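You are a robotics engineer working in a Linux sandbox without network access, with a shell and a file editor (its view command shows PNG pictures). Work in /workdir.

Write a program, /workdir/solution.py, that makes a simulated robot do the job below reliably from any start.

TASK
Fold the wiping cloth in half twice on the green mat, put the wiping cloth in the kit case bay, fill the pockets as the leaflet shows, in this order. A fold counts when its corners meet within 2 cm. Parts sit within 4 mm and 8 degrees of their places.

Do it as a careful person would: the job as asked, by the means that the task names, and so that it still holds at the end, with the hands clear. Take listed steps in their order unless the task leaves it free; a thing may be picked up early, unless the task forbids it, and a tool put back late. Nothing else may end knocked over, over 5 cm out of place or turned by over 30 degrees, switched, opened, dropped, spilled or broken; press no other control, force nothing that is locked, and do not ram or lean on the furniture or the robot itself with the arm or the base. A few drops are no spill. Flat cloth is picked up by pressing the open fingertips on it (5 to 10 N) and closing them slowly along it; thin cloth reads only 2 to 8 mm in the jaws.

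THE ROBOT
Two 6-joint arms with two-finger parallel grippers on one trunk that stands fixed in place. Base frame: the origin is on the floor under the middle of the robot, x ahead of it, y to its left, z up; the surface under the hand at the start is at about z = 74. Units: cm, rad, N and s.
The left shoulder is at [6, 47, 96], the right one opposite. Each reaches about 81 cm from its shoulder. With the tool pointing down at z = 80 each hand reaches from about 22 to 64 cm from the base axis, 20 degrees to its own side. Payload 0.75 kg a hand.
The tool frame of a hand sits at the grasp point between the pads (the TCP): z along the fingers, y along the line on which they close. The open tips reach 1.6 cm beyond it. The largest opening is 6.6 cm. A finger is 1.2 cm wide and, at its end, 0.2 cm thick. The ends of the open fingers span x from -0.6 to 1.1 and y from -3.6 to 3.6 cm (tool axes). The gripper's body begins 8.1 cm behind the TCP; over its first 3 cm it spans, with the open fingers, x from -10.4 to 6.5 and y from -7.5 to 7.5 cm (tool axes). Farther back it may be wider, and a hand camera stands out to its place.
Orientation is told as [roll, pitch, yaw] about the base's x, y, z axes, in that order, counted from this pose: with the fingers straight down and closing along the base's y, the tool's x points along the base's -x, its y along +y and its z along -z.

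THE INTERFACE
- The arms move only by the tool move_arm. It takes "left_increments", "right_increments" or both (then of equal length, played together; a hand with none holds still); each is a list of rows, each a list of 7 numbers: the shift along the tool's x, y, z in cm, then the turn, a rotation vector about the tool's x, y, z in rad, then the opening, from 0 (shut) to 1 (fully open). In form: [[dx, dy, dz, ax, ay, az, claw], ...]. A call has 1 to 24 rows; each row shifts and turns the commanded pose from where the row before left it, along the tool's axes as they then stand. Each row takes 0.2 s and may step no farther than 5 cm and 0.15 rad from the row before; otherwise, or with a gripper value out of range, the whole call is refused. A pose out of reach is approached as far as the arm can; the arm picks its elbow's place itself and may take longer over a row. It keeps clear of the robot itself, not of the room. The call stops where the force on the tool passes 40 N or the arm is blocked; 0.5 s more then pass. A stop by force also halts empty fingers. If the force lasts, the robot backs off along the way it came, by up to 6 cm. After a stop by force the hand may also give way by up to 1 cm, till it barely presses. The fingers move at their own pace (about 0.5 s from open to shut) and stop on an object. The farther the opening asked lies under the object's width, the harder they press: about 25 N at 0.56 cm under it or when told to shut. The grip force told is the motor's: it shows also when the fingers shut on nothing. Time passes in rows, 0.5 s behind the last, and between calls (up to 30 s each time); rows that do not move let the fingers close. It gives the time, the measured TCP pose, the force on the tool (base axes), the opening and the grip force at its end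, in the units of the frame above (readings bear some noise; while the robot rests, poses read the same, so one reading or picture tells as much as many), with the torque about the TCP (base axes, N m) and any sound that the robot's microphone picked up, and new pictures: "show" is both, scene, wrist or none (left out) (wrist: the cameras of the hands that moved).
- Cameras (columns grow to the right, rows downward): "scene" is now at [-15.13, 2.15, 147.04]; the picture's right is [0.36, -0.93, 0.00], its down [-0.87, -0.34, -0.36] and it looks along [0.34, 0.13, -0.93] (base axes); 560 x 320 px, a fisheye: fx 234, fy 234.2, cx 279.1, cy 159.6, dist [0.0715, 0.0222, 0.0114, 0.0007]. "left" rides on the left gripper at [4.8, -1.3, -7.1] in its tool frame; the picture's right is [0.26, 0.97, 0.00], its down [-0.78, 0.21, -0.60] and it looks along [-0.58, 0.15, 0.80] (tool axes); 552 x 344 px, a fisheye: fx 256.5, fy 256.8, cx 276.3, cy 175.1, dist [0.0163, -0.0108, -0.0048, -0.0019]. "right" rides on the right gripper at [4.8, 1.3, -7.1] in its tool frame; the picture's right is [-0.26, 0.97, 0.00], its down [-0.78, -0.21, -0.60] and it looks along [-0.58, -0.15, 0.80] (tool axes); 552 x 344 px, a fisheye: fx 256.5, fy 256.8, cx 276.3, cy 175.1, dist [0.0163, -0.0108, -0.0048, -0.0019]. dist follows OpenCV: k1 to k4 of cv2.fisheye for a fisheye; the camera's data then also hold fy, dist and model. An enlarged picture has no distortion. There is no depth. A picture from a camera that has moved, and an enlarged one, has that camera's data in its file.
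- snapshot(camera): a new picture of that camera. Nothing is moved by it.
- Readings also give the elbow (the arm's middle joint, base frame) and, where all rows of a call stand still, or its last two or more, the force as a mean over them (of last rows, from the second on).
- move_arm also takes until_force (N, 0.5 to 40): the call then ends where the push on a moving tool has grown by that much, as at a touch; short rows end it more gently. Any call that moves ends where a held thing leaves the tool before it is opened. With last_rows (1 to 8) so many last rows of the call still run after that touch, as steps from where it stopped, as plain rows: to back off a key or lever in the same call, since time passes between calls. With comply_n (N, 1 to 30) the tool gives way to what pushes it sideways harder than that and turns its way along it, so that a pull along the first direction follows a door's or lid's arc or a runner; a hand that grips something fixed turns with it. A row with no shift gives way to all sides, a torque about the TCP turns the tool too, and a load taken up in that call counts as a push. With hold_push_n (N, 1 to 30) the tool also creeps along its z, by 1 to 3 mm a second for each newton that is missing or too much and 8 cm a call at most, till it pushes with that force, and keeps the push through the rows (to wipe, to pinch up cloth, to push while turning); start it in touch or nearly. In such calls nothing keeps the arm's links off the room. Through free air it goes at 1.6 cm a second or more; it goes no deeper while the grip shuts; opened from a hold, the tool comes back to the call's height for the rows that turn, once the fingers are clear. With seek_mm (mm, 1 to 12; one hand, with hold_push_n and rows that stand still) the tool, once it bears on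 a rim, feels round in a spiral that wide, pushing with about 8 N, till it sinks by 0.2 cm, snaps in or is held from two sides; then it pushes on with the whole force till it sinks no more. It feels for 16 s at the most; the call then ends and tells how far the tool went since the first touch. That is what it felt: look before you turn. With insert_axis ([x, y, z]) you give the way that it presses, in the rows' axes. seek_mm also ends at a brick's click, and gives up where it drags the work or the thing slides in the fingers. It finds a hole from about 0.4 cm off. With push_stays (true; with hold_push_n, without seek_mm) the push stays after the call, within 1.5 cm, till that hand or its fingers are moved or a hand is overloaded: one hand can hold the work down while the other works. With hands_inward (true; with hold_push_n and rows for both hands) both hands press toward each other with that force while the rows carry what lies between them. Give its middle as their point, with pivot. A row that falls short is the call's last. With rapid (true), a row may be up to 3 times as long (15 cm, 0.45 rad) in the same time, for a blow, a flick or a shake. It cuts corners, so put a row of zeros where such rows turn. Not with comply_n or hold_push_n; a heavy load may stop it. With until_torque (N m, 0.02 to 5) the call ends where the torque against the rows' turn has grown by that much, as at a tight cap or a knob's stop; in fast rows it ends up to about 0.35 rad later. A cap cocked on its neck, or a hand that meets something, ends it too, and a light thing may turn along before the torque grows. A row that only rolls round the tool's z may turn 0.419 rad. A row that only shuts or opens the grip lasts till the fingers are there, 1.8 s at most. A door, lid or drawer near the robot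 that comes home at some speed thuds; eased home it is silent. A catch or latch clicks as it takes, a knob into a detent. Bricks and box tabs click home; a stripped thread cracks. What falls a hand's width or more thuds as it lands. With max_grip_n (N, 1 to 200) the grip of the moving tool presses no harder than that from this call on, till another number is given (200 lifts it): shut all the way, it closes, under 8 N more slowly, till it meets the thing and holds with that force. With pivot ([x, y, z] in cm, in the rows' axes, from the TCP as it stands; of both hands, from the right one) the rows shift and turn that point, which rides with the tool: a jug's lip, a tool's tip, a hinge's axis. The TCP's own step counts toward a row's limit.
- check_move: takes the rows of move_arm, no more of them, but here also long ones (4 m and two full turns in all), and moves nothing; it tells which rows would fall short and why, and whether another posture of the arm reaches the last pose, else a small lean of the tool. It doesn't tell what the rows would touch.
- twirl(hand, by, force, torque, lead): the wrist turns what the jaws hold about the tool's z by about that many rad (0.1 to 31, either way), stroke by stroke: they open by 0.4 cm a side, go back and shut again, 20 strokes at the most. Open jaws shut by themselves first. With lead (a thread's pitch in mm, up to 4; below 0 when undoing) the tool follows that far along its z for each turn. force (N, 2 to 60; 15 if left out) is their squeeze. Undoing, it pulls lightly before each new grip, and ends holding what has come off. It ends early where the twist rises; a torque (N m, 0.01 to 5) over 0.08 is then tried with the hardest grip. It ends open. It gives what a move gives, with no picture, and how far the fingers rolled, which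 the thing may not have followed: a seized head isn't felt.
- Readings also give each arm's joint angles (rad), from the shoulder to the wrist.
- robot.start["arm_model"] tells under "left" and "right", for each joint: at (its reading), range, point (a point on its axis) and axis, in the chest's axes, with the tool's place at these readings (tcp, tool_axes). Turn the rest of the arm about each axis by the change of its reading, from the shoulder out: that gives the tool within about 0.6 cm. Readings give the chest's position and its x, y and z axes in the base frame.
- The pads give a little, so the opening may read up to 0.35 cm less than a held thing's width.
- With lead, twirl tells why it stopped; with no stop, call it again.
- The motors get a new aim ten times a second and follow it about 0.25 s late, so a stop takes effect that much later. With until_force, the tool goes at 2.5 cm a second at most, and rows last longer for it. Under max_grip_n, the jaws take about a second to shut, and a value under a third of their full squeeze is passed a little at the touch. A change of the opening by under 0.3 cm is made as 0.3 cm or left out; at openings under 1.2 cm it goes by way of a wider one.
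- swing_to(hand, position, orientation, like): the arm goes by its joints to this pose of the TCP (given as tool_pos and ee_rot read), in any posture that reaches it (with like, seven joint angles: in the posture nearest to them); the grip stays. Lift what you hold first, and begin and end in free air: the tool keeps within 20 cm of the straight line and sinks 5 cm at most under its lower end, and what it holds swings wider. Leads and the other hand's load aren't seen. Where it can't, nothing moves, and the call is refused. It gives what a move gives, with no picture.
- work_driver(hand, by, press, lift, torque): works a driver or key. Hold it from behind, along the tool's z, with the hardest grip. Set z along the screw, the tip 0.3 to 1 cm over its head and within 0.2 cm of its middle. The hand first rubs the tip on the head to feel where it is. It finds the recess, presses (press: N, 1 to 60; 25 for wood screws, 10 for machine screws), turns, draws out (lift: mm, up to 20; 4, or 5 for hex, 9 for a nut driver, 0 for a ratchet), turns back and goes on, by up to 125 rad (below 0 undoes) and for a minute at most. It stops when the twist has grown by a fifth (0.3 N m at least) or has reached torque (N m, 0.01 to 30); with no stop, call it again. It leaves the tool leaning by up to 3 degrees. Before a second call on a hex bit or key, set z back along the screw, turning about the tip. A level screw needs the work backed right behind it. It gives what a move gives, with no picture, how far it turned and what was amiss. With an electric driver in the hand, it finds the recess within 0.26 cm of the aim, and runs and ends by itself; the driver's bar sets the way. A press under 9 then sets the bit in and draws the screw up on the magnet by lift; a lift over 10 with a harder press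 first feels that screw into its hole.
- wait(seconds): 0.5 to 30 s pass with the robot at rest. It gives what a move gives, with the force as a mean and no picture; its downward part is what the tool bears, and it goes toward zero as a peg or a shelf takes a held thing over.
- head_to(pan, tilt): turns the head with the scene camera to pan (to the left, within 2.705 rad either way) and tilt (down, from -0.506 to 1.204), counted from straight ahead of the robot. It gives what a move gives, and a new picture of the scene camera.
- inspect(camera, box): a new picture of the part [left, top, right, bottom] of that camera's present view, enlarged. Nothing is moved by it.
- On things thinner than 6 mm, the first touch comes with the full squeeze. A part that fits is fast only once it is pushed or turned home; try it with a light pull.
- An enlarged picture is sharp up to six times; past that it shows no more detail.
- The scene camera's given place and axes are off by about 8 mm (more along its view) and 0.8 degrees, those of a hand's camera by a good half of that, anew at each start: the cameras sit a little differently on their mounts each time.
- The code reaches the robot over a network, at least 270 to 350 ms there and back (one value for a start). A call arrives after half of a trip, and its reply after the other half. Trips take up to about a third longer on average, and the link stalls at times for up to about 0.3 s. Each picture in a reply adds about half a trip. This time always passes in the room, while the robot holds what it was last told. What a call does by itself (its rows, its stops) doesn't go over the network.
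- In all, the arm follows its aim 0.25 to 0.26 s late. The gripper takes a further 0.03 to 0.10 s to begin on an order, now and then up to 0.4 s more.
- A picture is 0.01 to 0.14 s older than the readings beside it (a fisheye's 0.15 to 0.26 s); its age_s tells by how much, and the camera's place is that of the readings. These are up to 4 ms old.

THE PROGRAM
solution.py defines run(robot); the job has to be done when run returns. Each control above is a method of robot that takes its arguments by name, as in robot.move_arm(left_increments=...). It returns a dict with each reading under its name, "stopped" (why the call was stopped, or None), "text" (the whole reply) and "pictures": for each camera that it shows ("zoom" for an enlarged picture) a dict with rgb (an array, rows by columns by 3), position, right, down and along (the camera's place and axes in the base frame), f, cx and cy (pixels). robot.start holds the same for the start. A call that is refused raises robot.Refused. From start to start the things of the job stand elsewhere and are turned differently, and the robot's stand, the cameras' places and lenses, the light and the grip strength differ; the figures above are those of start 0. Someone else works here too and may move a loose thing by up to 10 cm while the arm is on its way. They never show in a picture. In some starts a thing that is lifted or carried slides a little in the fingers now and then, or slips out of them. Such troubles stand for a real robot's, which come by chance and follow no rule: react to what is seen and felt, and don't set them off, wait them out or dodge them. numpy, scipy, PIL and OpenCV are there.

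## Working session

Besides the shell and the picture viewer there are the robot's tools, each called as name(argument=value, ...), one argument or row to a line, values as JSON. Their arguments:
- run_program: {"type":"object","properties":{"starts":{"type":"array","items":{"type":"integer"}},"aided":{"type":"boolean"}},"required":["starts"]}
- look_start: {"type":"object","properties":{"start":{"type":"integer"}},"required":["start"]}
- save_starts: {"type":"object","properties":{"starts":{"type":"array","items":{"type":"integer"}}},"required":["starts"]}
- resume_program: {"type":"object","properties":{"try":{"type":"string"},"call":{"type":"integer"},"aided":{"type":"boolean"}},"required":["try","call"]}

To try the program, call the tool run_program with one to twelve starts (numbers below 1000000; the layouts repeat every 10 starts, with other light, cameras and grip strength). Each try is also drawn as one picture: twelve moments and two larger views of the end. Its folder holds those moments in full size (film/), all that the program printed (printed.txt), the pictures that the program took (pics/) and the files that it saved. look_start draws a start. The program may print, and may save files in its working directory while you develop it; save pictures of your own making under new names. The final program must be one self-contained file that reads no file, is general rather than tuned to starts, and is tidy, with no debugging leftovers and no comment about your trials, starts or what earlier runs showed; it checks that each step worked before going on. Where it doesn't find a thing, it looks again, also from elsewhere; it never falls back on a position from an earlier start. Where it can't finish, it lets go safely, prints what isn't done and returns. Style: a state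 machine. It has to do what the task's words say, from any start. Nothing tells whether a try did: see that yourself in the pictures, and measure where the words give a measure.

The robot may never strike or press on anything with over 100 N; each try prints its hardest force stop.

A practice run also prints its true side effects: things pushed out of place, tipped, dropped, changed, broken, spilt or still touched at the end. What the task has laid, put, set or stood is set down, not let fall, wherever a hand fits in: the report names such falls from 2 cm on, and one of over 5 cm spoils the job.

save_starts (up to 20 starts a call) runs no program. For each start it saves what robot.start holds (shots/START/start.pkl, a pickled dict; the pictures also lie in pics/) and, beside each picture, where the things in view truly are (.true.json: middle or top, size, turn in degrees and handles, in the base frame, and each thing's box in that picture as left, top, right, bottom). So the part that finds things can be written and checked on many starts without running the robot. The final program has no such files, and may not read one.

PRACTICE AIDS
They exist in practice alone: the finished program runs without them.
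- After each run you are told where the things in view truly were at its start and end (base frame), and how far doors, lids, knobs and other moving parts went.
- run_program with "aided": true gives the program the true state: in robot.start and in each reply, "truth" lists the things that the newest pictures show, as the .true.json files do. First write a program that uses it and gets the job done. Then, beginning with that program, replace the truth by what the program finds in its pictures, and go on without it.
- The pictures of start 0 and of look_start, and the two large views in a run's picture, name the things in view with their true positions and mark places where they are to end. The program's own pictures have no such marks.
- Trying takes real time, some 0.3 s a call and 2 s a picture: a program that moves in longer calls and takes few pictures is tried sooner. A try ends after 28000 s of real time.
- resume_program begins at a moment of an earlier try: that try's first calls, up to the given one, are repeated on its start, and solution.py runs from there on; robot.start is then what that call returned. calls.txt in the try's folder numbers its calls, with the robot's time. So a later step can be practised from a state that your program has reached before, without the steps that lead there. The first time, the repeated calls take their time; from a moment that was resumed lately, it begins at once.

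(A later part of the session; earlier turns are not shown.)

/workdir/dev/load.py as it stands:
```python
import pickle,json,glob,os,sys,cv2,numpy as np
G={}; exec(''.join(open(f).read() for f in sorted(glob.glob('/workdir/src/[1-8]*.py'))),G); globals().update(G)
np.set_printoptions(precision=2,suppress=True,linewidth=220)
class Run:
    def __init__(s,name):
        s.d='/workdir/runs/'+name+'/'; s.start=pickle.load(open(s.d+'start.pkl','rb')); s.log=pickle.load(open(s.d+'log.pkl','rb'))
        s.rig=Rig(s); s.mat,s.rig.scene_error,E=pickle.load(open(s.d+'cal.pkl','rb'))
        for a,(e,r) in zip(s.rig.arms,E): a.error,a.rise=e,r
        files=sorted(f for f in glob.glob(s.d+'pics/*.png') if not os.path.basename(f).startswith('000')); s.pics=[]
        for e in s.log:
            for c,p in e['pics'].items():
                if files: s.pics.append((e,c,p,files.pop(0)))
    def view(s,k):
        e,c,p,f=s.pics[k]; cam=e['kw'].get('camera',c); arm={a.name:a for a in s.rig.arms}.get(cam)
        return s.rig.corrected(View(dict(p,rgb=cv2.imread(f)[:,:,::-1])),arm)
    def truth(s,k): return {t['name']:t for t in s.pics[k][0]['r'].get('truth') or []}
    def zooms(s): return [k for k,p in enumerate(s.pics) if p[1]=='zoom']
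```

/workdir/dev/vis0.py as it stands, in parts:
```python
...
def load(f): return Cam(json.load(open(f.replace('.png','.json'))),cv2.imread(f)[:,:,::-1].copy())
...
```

```bash
cd /workdir; sed -n '/^def raise_arch/,/^def twist/p' dev/old_cloth_037.py; cat dev/k.py dev/pic.py dev/res.py dev/st.py; grep -h "^##" runs/037_start1/log.txt runs/037_start45/log.txt runs/037_start30/log.txt | cut -c1-200
```

```text
def raise_arch(rig, edge, inward):
    """Pushes the cloth's edge in with one finger of the left hand, so that all layers arch up between its fingers."""
    R = tilt(inward, OPT['hover']) @ across(rig.left, [at(edge, TABLE)], inward, 0.74)
    plan = []
    for t in [*np.linspace(0, 1, 9), 1]:
        gap = FULL_GAP + (OPT['gap'] - FULL_GAP) * t
        depth = -1.0 + (OPT['push'] + 1.0) * t + gap / 2
        plan.append((tipped(at(edge + inward * depth, TABLE + 0.3 + gap / 2 * OPT['hover']), R), gap))
    rig.move({rig.left: [raised(plan[0][0], 12)]}, opening=FULL_GAP)
    push = press_on(rig, {rig.left: plan[0][0]}, FULL_GAP, 6, True)
    state(rig, 'pressed', [rig.left])
    rig.follow({rig.left: plan}, **push)
    return at(rig.left.tip, 0)


def grip_arch(rig, mouth, inward):
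    """Slips a finger of the right hand into the arch and shuts on its crown."""
    arm, opening = rig.right, OPT['op3']
    pose = lambda depth, height, gap=opening: flat_hand(at(mouth + inward * depth, TABLE + height), inward, 0.0, gap)
    rig.move({arm: [tipped(at(mouth - inward * 10, 90), tilt(inward, 0.75) @ TOOL_DOWN), pose(-3, 8)]}, opening=opening)
    for height, step in ((2.2, 2.0), (1.1, 0.5), (0.3, 0.4)):
        rig.move({arm: [raised(pose(-1.5, 0.2), height)]}, step, still=1)
    down = dict(hold_push_n=3, **downward([arm]))
    rig.grip([arm], [opening] * 5, **down)
    look(rig, 'arch', mouth, 20); rig.snapshot(arm)
    rig.follow({arm: [(pose(depth, 0.2), opening) for depth in [*np.linspace(-1.5, OPT['under'], 9), OPT['under']]]}, **down)
    look(rig, 'under', mouth, 20); rig.snapshot(arm)
    rig.follow({arm: [(pose(OPT['under'], 0.2 + 1.3 * (1 - gap / opening), gap), gap) for gap in closing_gaps(opening)]})
    look(rig, 'shut', mouth, 20); state(rig, 'SHUT', [arm])


def fold_by_turning(rig, cloth, farthest):
    """Turns the strip's near half over like a page. Its open side is on the right."""
    left, right = rig.arms
    ahead = cloth.axis(AHEAD)
    aside = left_of(ahead)
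    near, spine = cloth.corner(-ahead - aside), cloth.corner(aside - ahead)
    width = (spine - near) @ aside
    crown = raise_arch(rig, cloth.edge(near + aside * OPT['inset'], -ahead), ahead)
    corner = Cloth(rig, near + ahead * 3, 14).corner(-ahead - aside); C = tell(rig, 'pushed')
    note('corner', corner, C[1], C[2], 'moved', (corner - near) @ rz(heading(ahead)), 'crown', (crown - corner) @ ahead)
    grip_arch(rig, corner + ahead * OPT['flap'], aside)
    flap, depth = (right.tip - corner) @ ahead + 0.1, (right.tip - corner) @ aside
    rig.move({left: [Pose(left.pose.p + UP * 4 + aside * 2, left.pose.R), Pose(left.pose.p + UP * 9 + aside * 17, left.pose.R)]}, step=2)
    rig.move({right: [Pose(right.pose.p - ahead * OPT['push'] / 2, right.pose.R)]}, step=0.7, still=1)
    seen = Cloth(rig, near + aside * 8 + ahead * 4, 26); C = tell(rig, 'held')
    note('FLAP', *((C[[1, 2]] - right.tip) @ rz(heading(ahead))), 'for', round(flap, 1), round(depth, 1), 'gap', right.gap)
    edge = seen.edge(seen.corner(aside - ahead) - aside * OPT['spine'], -ahead)
    R = across(left, [at(edge, TABLE)], ahead, 0.3)
    pinch(rig, {left: edge_pinch_plan(edge, ahead, R, 4.8, 0.15, 0.1)}, 7, True)
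    ends = {left: (OPT['hem'], width - OPT['spine'] + 0.3), right: (flap, depth)}
    rig.move({left: [raised(left.pose, 5)], right: [raised(right.pose, 4)]}, step=1.5, still=1)
    state(rig, 'LIFT'); C = look(rig, 'lift2', near + aside * 8, 26); note('FLAP', *((C[[1, 2]] - right.tip) @ right.pose.R))
    if min(arm.gap for arm in rig.arms) < 0.1:
        return False
    far, radius = near + ahead * (farthest - near[0]), 12.7

    def go(*stations, **options):
        paths = {arm: [] for arm in rig.arms}
        for back, height, roll in stations:
            tips = {arm: at(far - ahead * (along + back) + aside * inset, TABLE + height) for arm, (along, inset) in ends.items()}
            paths[left].append(left.reaching(tips[left], R))
            paths[right].append(flat_hand(at(tips[right], TABLE + max(height, OPT['low'])), aside, -roll, 0.0, 1.15))
        rig.move(paths, **options)

    go((radius + 6, 9, 0.8), (radius + 3, radius - 0.3, 1.3), step=1.5, still=2)
    seen = Cloth(rig, far + ahead * 3 + aside * 3, 14, width=20, yaw=heading(ahead)); C = tell(rig, 'top2')
    far = seen.corner(ahead - aside)
    ahead = -left_of(unit(seen.edge(far + aside * 8 - ahead * 2, ahead) - seen.edge(far + aside * 1.5 - ahead * 2, ahead)))
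    ahead = toward(np.clip(heading(ahead), -0.2, 0.2))
    aside = left_of(ahead)
    note('far', far, C[0], C[3], 'yaw', heading(ahead).round(2))
    go((radius - 1, radius - 1, 1.7), (radius - 4, radius - 3, 2.1), (4, 6.2, 2.7), (1.2, 3.9, 3.0), step=1.5, still=1)
    go((0.3, 2.8, 3.05), step=0.7, still=1)
    go((0, 1.8, 3.05), step=0.5, still=1)
    C = look(rig, 'laid2', far - ahead * 8 + aside * 8, 28); note('tip', right.tip - far, 'FLAP', *((C[[1, 2]] - right.tip) @ right.pose.R))

    def free_right():
        let_go(rig, {right: STILL}, (1.5, 1.9, 1.9))
        held = right.pose
        rig.move({right: [Pose(held.p - aside * 4.5 + UP * 2.5, held.R), Pose(held.p - aside * 7 + UP * 9, held.R @ rz(-0.4))]}, step=1.0)

    def free_left():
        let_go(rig, {left: STILL}, (1.5, 2.6, 2.6))
        rig.move({left: [Pose(left.pose.p + ahead * 0.7 + UP * 4, left.pose.R), Pose(left.pose.p + ahead * 1.5 + aside * 3 + UP * 10, left.pose.R)]}, step=1.2)

    steps = [free_right, free_left][::OPT['order']]
    steps[0](); look(rig, 'out2', far - ahead * 8 + aside * 8, 28); steps[1]()
    rig.move({right: [right.upright([42, -25, 96], -1.5)]})
    withdraw(rig, rig.arms)
    return True


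def twist(rig, centre, goal, angle):
exec(open('/workdir/dev/dry.py').read())
import json,glob,traceback
def fake(centre,l,w,yaw=0):
    c=Cloth0.__new__(Cloth0); c.points=level_grid(at(centre,0),yaw,l,w,.2).reshape(-1,3); c.centre=at(centre,0); c.length,c.width,c.yaw,c.area=l,w,yaw,l*w; return c
Cloth0=Cloth; O=dict(OPT)
for no in range(10):
    T={t['name']:t for t in (lambda j:j if isinstance(j,list) else j['things'])(json.load(open(glob.glob('/workdir/shots/%d/pics/*scene*.true.json'%no)[0])))}
    if 'kit case bay' not in T: print('no bay',no); continue
    rig,bad=dry(no,None); G['TRUTH'].update(T); G['Rig']=lambda r:rig; G['note']=lambda *a:None; rig.zoom=rig.snapshot=lambda *a:None
    mat=np.array(T['green mat']['top']); G['survey']=lambda r:mat; C=np.array(T['wiping cloth']['own_corners'])
    for G["NO"] in [no+10*v for v in map(int,sys.argv[1:])]:
        n=[0]; rig.robot.log.clear(); G['OPT'].update(O)
        def cl(rig,c,*a,**kw):
            n[0]+=1; k=n[0]
            if k==1: return fake(C.mean(0),32.3,32.3,heading(C[2]-C[1]))
            if k==2: return fake(c,16,32.3)
            if k==3: cl.c=c; return fake(c,32.3,16)
            if (a or [0])[0]==40: return fake(c,29.5,16)
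            return fake(c,16,16,heading(G['true_bay']()[1]))
        G['Cloth']=cl
        try: G['main'](None)
        except Exception: print(no,G['NO']," ".join(traceback.format_exc().split()[-40:])[-190:])
        seen=set()
        for b in bad:
            if (b[0],b[1]//4) not in seen: print(G['NO'],b); seen.add((b[0],b[1]//4))
        bad.clear()
"pic.py out cols size RUNGLOB tag...: montage of the zooms logged under these tags"
import sys,glob,re
exec(open('/workdir/dev/load.py').read()); sys.path.insert(0,'/workdir/dev'); from mont import mont
F=[]
for g in sys.argv[4].split(','):
  for d in sorted(glob.glob('/workdir/runs/'+g)):
    r=Run(os.path.basename(d)); T={m[1]:int(m[0]) for m in re.findall(r'## (\d+) (\w+)',open(d+'/log.txt').read())}
    for t in sys.argv[5:]:
        t,_,o=t.partition('@'); ks=[k for k,p in enumerate(r.pics) if p[0]['n']==T.get(t)]
        if ks: F.append(r.pics[ks[0]+int(o or 0)][3])
mont(F,sys.argv[1],int(sys.argv[2]),int(sys.argv[3]))
RUNNO=int(os.getcwd().split('/')[-1][:3]) if 'start' in os.getcwd() else 0
def resume(robot,run):
    d='/workdir/runs/'+run+'/'; now=robot.start; robot.start=pickle.load(open(d+'start.pkl','rb')); rig=Rig(robot)
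    mat,rig.scene_error,E=pickle.load(open(d+'cal.pkl','rb')); pickle.dump((mat,rig.scene_error,E),open('cal.pkl','wb')); pickle.dump(robot.start,open('start.pkl','wb'))
    rig.aim_head(0,.8)
    for a,(e,r) in zip(rig.arms,E): a.error,a.rise,a.aim,a.opening=e,r,a.read.R,a.gap if a.squeeze<1 else 0.
    return rig,mat
"st.py RUNGLOB tags...: corners relative to the mean of corners 1 and 2, per stage"
import sys,glob,re,numpy as np
np.set_printoptions(precision=1,suppress=True,linewidth=250)
for g in sys.argv[1].split(','):
  for d in sorted(glob.glob('/workdir/runs/'+g)):
    print('==',d.split('/')[-1])
    for m in re.finditer(r'## (\d+) (\w+) (\[\[.*?\]\])',open(d+'/log.txt').read()):
        if m[2] in sys.argv[2:]:
            C=np.array(eval(m[3])); o=np.r_[C[1:3,:2].mean(0),74]; print('  %-8s'%m[2],o[:2],(C-o).round(1).tolist())
## 23 start [[30.6, 15.3, 74.1], [33.2, -16.9, 74.1], [65.5, -14.9, 74.1], [62.9, 17.3, 74.1]] 1.0 74.3 pairs [32.4 32.4 32.3 32.3] diag [46.2 45.3] xy 46.2
## 39 fold1 [[50.7, 19.2, 74.1], [50.7, -13.1, 74.1], [50.9, -13.8, 74.2], [50.8, 18.4, 74.3]] 0.53 75.7 pairs [ 0.8  0.7 32.3 32.2] diag [33.  31.5] xy 33.0
## 49 turned [[59.7, -2.2, 74.1], [28.0, -2.6, 74.1], [27.1, -2.8, 74.1], [58.8, -2.4, 74.2]] 0.53 75.6 pairs [ 0.9  0.9 31.7 31.7] diag [32.6 30.8] xy 32.6
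## 57 pushed [[59.7, -2.2, 74.1], [29.7, -2.4, 74.2], [29.5, -2.5, 74.1], [58.8, -2.4, 74.2]] 0.51 76.3 pairs [ 0.9  0.2 30.  29.3] diag [30.2 29.1] xy 30.2
## 63 arch [[59.7, -2.2, 74.1], [30.1, -2.5, 74.2], [29.9, -2.6, 74.2], [58.8, -2.4, 74.2]] 0.51 76.6 pairs [ 0.9  0.2 29.6 28.9] diag [29.8 28.7] xy 29.8
## 66 under [[59.7, -2.2, 74.1], [30.3, -2.5, 74.5], [30.1, -2.7, 74.4], [58.8, -2.4, 74.2]] 0.5 76.8 pairs [ 0.9  0.3 29.4 28.7] diag [29.6 28.5] xy 29.6
## 69 shut [[59.9, -2.2, 74.1], [30.4, -2.3, 75.1], [30.2, -2.9, 75.3], [59.0, -2.4, 74.2]] 0.5 77.1 pairs [ 0.9  0.7 29.5 28.8] diag [29.7 28.6] xy 29.7
## 72 held [[59.9, -2.1, 74.1], [28.8, -2.1, 75.3], [28.7, -3.0, 75.8], [59.0, -2.4, 74.2]] 0.5 77.0 pairs [ 1.   1.  31.1 30.3] diag [31.3 30.2] xy 31.2
## 80 lift2 [[58.5, -1.4, 74.1], [27.4, -2.0, 78.7], [27.1, -2.6, 79.5], [57.6, -1.6, 74.2]] 0.47 79.8 pairs [ 0.9  1.  31.4 31. ] diag [31.9 30.5] xy 31.4
## 82 top2 [[53.0, -2.6, 74.1], [29.6, -0.7, 89.1], [29.7, -1.7, 89.5], [52.1, -2.8, 74.2]] 0.37 89.5 pairs [ 0.9  1.1 27.9 27.1] diag [27.9 27.1] xy 23.5
## 86 laid2 [[53.6, -2.3, 74.1], [50.9, -0.6, 78.5], [51.8, -1.6, 78.0], [52.8, -2.4, 74.3]] 0.25 78.5 pairs [0.8 1.4 5.4 3.9] diag [4.4 4.9] xy 3.2
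## 89 out2 [[53.1, -1.8, 74.1], [50.5, 0.4, 78.1], [50.9, -0.5, 78.1], [52.3, -1.7, 74.3]] 0.25 78.1 pairs [0.8 1.  5.3 4.2] diag [4.7 4.7] xy 3.4
## 95 fold2 [[53.1, -1.8, 74.1], [52.4, 0.1, 74.8], [53.0, -0.7, 74.6], [52.4, -1.7, 74.3]] 0.26 77.6 pairs [0.7 1.  2.1 1.2] diag [1.2 1.9] xy 2.0
## 23 start [[34.1, 20.3, 74.1], [34.7, -12.0, 74.1], [67.0, -12.1, 74.1], [66.5, 20.2, 74.1]] 1.0 74.3 pairs [32.4 32.3 32.3 32.3] diag [46.2 45.3] xy 46.2
## 39 fold1 [[49.4, 20.8, 74.1], [49.4, -11.6, 74.1], [50.2, -12.0, 74.3], [49.8, 20.3, 74.1]] 0.54 75.6 pairs [ 0.6  0.9 32.4 32.3] diag [32.8 31.9] xy 32.8
## 49 turned [[58.8, -1.6, 74.1], [26.9, -0.8, 74.1], [26.4, -1.5, 74.3], [58.1, -2.0, 74.1]] 0.53 75.6 pairs [ 0.8  0.9 31.9 31.7] diag [32.4 31.2] xy 32.4
## 57 pushed [[58.8, -1.6, 74.1], [29.0, -0.5, 74.3], [28.6, -1.4, 74.4], [58.1, -2.0, 74.1]] 0.51 76.8 pairs [ 0.8  1.  29.8 29.5] diag [30.2 29.1] xy 30.2
## 63 arch [[58.8, -1.6, 74.1], [29.2, -0.5, 74.3], [28.9, -1.4, 74.5], [58.1, -2.0, 74.1]] 0.5 76.9 pairs [ 0.8  1.  29.6 29.2] diag [29.9 28.9] xy 29.9
## 66 under [[58.8, -1.6, 74.1], [29.7, -0.6, 74.2], [29.4, -1.5, 74.3], [58.1, -2.0, 74.1]] 0.5 77.0 pairs [ 0.8  1.  29.1 28.7] diag [29.4 28.4] xy 29.4
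## 69 shut [[58.8, -1.6, 74.1], [29.7, -0.4, 75.1], [29.6, -1.5, 75.7], [58.1, -2.0, 74.1]] 0.5 77.5 pairs [ 0.8  1.3 29.1 28.5] diag [29.2 28.5] xy 29.2
## 72 held [[58.9, -1.5, 74.1], [27.9, -0.1, 75.5], [27.6, -1.8, 76.3], [58.3, -2.0, 74.1]] 0.51 77.3 pairs [ 0.8  1.9 31.1 30.8] diag [31.4 30.5] xy 31.3
## 80 lift2 [[58.2, -1.4, 74.1], [27.1, -0.7, 78.1], [26.8, -1.7, 80.8], [57.5, -1.9, 74.1]] 0.47 80.8 pairs [ 0.9  2.9 31.4 31.4] diag [32.1 30.7] xy 31.4
## 82 top2 [[52.4, -3.3, 74.1], [28.7, 1.0, 89.5], [30.2, -0.9, 90.9], [51.7, -3.7, 74.1]] 0.37 90.9 pairs [ 0.8  2.8 28.6 27.4] diag [27.9 28.1] xy 24.1
## 86 laid2 [[53.6, -2.8, 74.1], [50.8, -0.7, 79.1], [51.5, -2.5, 78.9], [53.1, -3.4, 74.1]] 0.26 79.1 pairs [0.8 1.9 6.1 5.1] diag [5.2 6.1] xy 3.5
## 89 out2 [[53.5, -4.7, 74.1], [51.9, -1.3, 77.0], [53.2, -1.3, 76.8], [53.0, -5.3, 74.1]] 0.27 78.2 pairs [0.8 1.3 4.7 4.8] diag [4.4 5.1] xy 4.1
## 95 fold2 [[53.5, -4.7, 74.1], [52.8, -1.4, 75.1], [54.0, -1.3, 74.9], [53.0, -5.3, 74.1]] 0.29 77.4 pairs [0.8 1.2 3.5 4.2] diag [3.5 4. ] xy 4.1
## 23 start [[30.6, 25.3, 74.1], [33.3, -6.9, 74.1], [65.5, -4.9, 74.1], [62.9, 27.3, 74.1]] 1.0 74.3 pairs [32.4 32.3 32.3 32.3] diag [46.2 45.2] xy 46.2
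## 39 fold1 [[50.5, 26.1, 74.1], [49.8, -6.3, 74.1], [50.5, -6.8, 74.3], [50.8, 25.4, 74.2]] 0.54 75.6 pairs [ 0.8  0.9 32.4 32.2] diag [32.9 31.7] xy 32.9
## 49 turned [[59.0, 2.7, 74.1], [27.5, 3.8, 74.1], [26.8, 3.1, 74.3], [58.2, 2.4, 74.2]] 0.51 75.6 pairs [ 0.9  1.  31.5 31.4] diag [32.2 30.7] xy 32.2
## 57 pushed [[59.0, 2.7, 74.1], [30.3, 4.2, 74.3], [29.9, 3.4, 74.7], [58.2, 2.4, 74.2]] 0.48 77.5 pairs [ 0.9  1.  28.7 28.3] diag [29.1 28. ] xy 29.1
## 63 arch [[59.0, 2.7, 74.1], [30.4, 4.1, 74.3], [30.0, 3.3, 74.7], [58.2, 2.4, 74.2]] 0.48 77.5 pairs [ 0.9  1.  28.6 28.2] diag [29.  27.9] xy 29.0
## 66 under [[59.0, 2.7, 74.1], [31.3, 4.3, 74.5], [30.6, 3.3, 74.6], [58.2, 2.4, 74.2]] 0.48 77.5 pairs [ 0.9  1.2 27.7 27.6] diag [28.4 27. ] xy 28.4
## 69 shut [[58.9, 2.6, 74.1], [30.6, 5.1, 74.9], [29.8, 3.3, 74.6], [58.1, 2.3, 74.2]] 0.48 77.1 pairs [ 0.9  2.  28.4 28.3] diag [29.1 27.7] xy 29.1
## 72 held [[57.8, 2.3, 74.1], [29.0, 4.9, 74.9], [29.1, 2.7, 74.2], [57.0, 2.0, 74.2]] 0.48 77.1 pairs [ 0.9  2.3 28.9 27.9] diag [28.7 28.2] xy 28.9
## 80 lift2 [[56.5, 2.0, 74.1], [27.9, 4.9, 77.2], [27.0, 3.3, 77.0], [55.7, 1.8, 74.2]] 0.45 79.8 pairs [ 0.8  1.8 28.9 28.9] diag [29.7 28.1] xy 29.5
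## 82 top2 [[49.2, -0.7, 74.1], [28.1, 6.7, 88.6], [27.1, 4.8, 88.8], [48.4, -0.8, 74.2]] 0.36 89.5 pairs [ 0.8  2.2 26.6 26.4] diag [27.1 26. ] xy 22.8
## 86 laid2 [[49.3, -1.5, 74.1], [47.1, 4.2, 79.5], [49.1, 2.9, 79.3], [48.8, -1.7, 74.1]] 0.26 79.5 pairs [0.5 2.4 8.2 6.9] diag [6.8 8.2] xy 6.1
## 89 out2 [[50.0, -1.7, 74.1], [50.8, 2.4, 76.1], [51.1, 0.2, 75.2], [49.6, -1.9, 74.1]] 0.27 78.3 pairs [0.4 2.4 4.6 2.8] diag [2.5 4.9] xy 4.5
## 95 fold2 [[49.2, -4.6, 74.1], [50.0, -1.5, 74.6], [51.0, -3.1, 74.4], [48.7, -4.9, 74.1]] 0.27 78.1 pairs [0.6 1.9 3.2 2.9] diag [2.4 3.7] xy 3.6
```

```bash
cd /workdir; python3 dev/pic.py view/a.png 6 330 '037_start1,037_start45,037_start30,037_start113' held lift2 top2 laid2 out2 fold2
```

```text
(no output)
```

View /workdir/view/a.png

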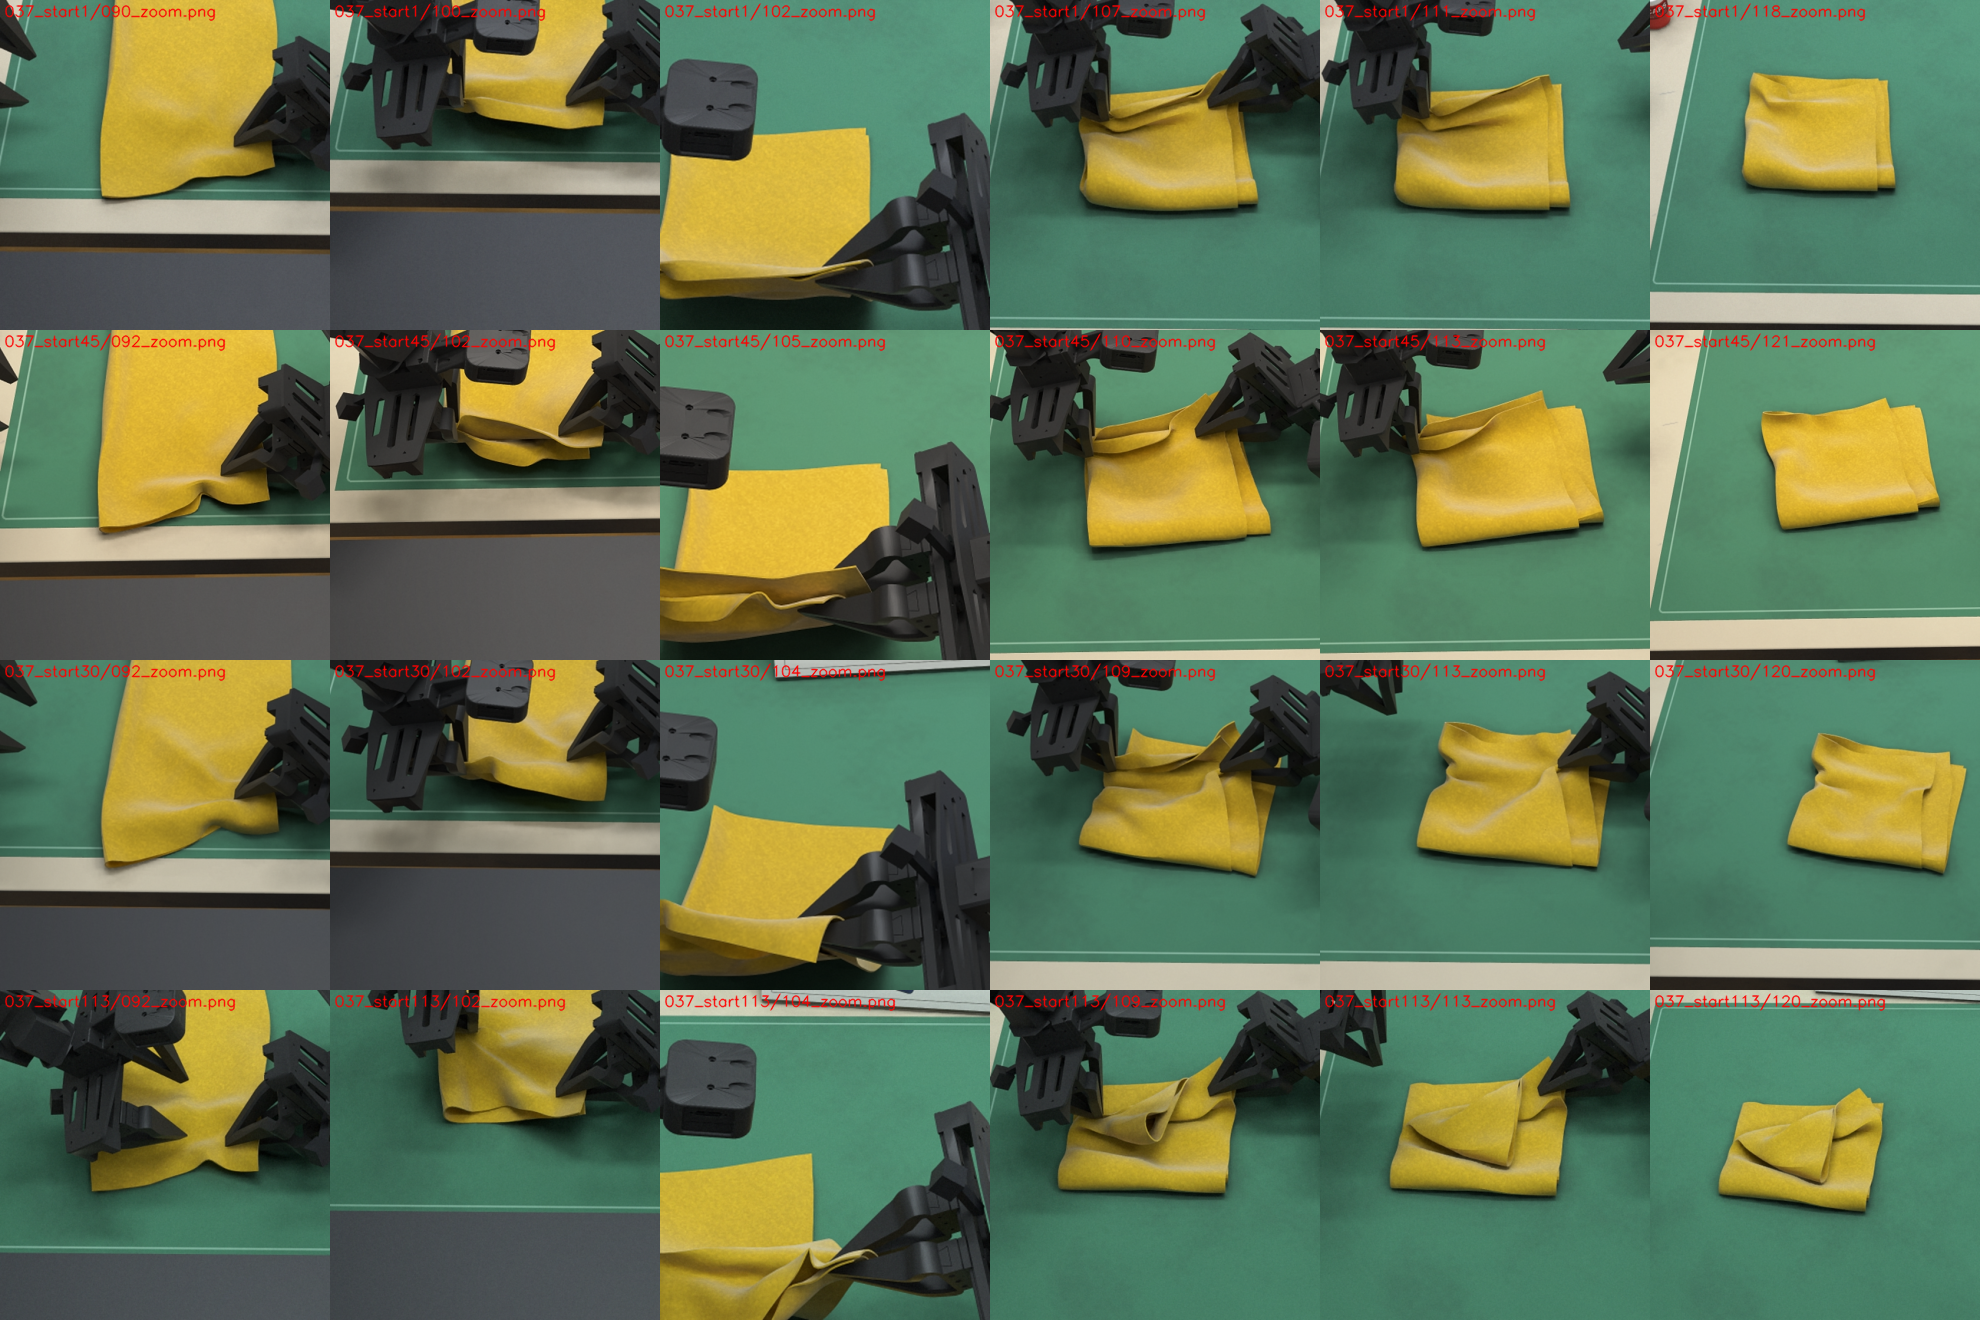

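```bash
cd /workdir; cat dev/dry.py; tail -8 runs/037_start1/solution.py | cut -c1-250; grep -n "OPT.update" runs/037_start1/solution.py | cut -c1-300; python3 - <<'E'
import json,glob,numpy as np
for no in range(10):
    j=json.load(open(glob.glob('/workdir/shots/%d/pics/*scene*.true.json'%no)[0])); T={t['name']:t for t in (j if isinstance(j,list) else j['things'])}
    L=[t for n,t in T.items() if 'leaflet' in n]
    print(no,T['green mat']['top'],[{k:v for k,v in t.items() if k in('name','centre','size','yaw','top')} for t in L], T['kit case']['centre'],T['kit case']['yaw'])
E
```

```text
"kinematic dry run of solution.py with a fake robot and a fake cloth"
import pickle,sys,os,numpy as np
os.makedirs('/tmp/dry',exist_ok=True); os.chdir('/tmp/dry')
G={}; exec(open('/workdir/solution.py').read(),G); globals().update(G)
LIM=np.array([[-3.05,3.05],[-1.8,1.22],[.04,3.1],[-3.05,3.05],[-1.83,2.19],[-3.05,3.05]])
def margin(a,g):
    q=a.inverse(g); return min((q-LIM[:,0]).min(),(LIM[:,1]-q).min(),(q[4]-.2),(60.3-norm(g.p-g.R[:,2]*a.HAND-a.shoulder))/10)
def dry(no,hook):
    st=pickle.load(open('/workdir/shots/%d/start.pkl'%(no%10),'rb'))
    class F: start=st; log=[]
    rig=Rig(F()); bad=[]
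    def play(rows,**o):
        for a,rs in rows.items():
            p,R=a.read
            for s,w,g in rs:
                p,R=p+s,turn(w)@R; m=margin(a,Pose(p,R))
                if m<.02: bad.append((a.name,len(F.log),p.round(0).tolist(),a.inverse(Pose(p,R)).round(1).tolist()))
            a.read=Pose(p,R); a.aim=R; a.opening=g; a.gap=max(g,.2)
        F.log.append(1); return True
    rig.play=play; return rig,bad
    B,to,half=true_bay()
    draw_into_bay(rig,c,B,to,half); C=look(rig,'bay',B,36); note('MISS3',rel(C,heading(to)),spread(C),TRUTH['wiping cloth']['lies_open'],'case',(true_bay()[0]-B).round(1))
def main(robot):
    rig=Rig(robot); mat=survey(rig); v=NO//10%100%12; Y=[9.7,5,5,5,5,5,5,7.5,5,5][NO%10]
    F=dict(push=[3.6,4.4][v%2],inset=[3.2,4.0,4.8][v%3],gap=[4.2,5.2][v//6],hover=[.08,.12][v//3%2],order=[1,-1][v//2%2],low=[2.2,2.8][(v+1)//2%2])
    T=dict(pin=5,under=2.8,saw=0,ramp=1.05,down=3)
    OPT.update(F,**T,spin=1,arm=12,leadin=2,op3=5.0,spine=1.8,hem=3.8,f1=7,op1=4.4,X=42.8,over=.1,bias=.01,flap=3.6); note('VAR',F)
    c=first(rig,mat,Y); c=c and second(rig,c,mat)
911:    OPT.update(F,**T,spin=1,arm=12,leadin=2,op3=5.0,spine=1.8,hem=3.8,f1=7,op1=4.4,X=42.8,over=.1,bias=.01,flap=3.6); note('VAR',F)
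0 [48.5, 10.0, 74.0] [] [46.6, -25.3, 76.0] 86.0
1 [48.5, 0.0, 74.0] [] [46.9, -36.6, 76.0] -110.0
2 [48.5, 0.0, 74.0] [] [51.8, -32.4, 76.0] -87.0
3 [43.5, 5.0, 74.0] [{'name': 'leaflet', 'centre': [75.2, -14.8, 87.3], 'size': [42.0, 19.3, 26.5], 'yaw': -94.0}] [46.1, -36.1, 76.0] -89.0
4 [43.5, 5.0, 74.0] [] [39.5, -34.6, 76.0] 98.0
5 [48.5, 0.0, 74.0] [] [46.0, -36.5, 76.0] -175.0
6 [43.5, 5.0, 74.0] [{'name': 'leaflet', 'centre': [72.6, -17.7, 87.3], 'size': [42.0, 19.3, 26.5], 'yaw': -90.0}] [43.9, -32.9, 76.0] -91.0
7 [43.5, 5.0, 74.0] [] [38.5, -28.1, 76.0] -83.0
8 [48.5, 0.0, 74.0] [] [47.6, -33.5, 76.0] -96.0
9 [48.5, 0.0, 74.0] [] [48.4, -36.5, 76.0] -76.0
```

```bash
cd /workdir; python3 - <<'E'
import pickle,glob,numpy as np
seen={}
for d in sorted(glob.glob('runs/039_*')):
    no=int(d.split('start')[1])%10
    for e in pickle.load(open(d+'/log.pkl','rb'))[:8]:
        for t in e['r'].get('truth') or []:
            if 'leaflet' in t['name']: seen[no]=t
for no in sorted(seen):
    t=seen[no]; c=np.array(t['centre'][:2]); a=np.radians(t['yaw']); u=np.array([np.cos(a),np.sin(a)]); v=np.array([-u[1],u[0]]); v*=np.sign(v[0])
    print(no,t['centre'],t['yaw'],(c-v*9.65+u*21).round(1),(c-v*9.65-u*21).round(1))
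E
```

```text
0 [77.6, -9.1, 87.3] -85.0 [ 69.8 -30.9] [66.2 11. ]
5 [80.3, -11.3, 87.3] -92.0 [ 69.9 -32. ] [71.4 10. ]
6 [72.6, -17.7, 87.3] -90.0 [ 63.  -38.7] [63.   3.3]
```

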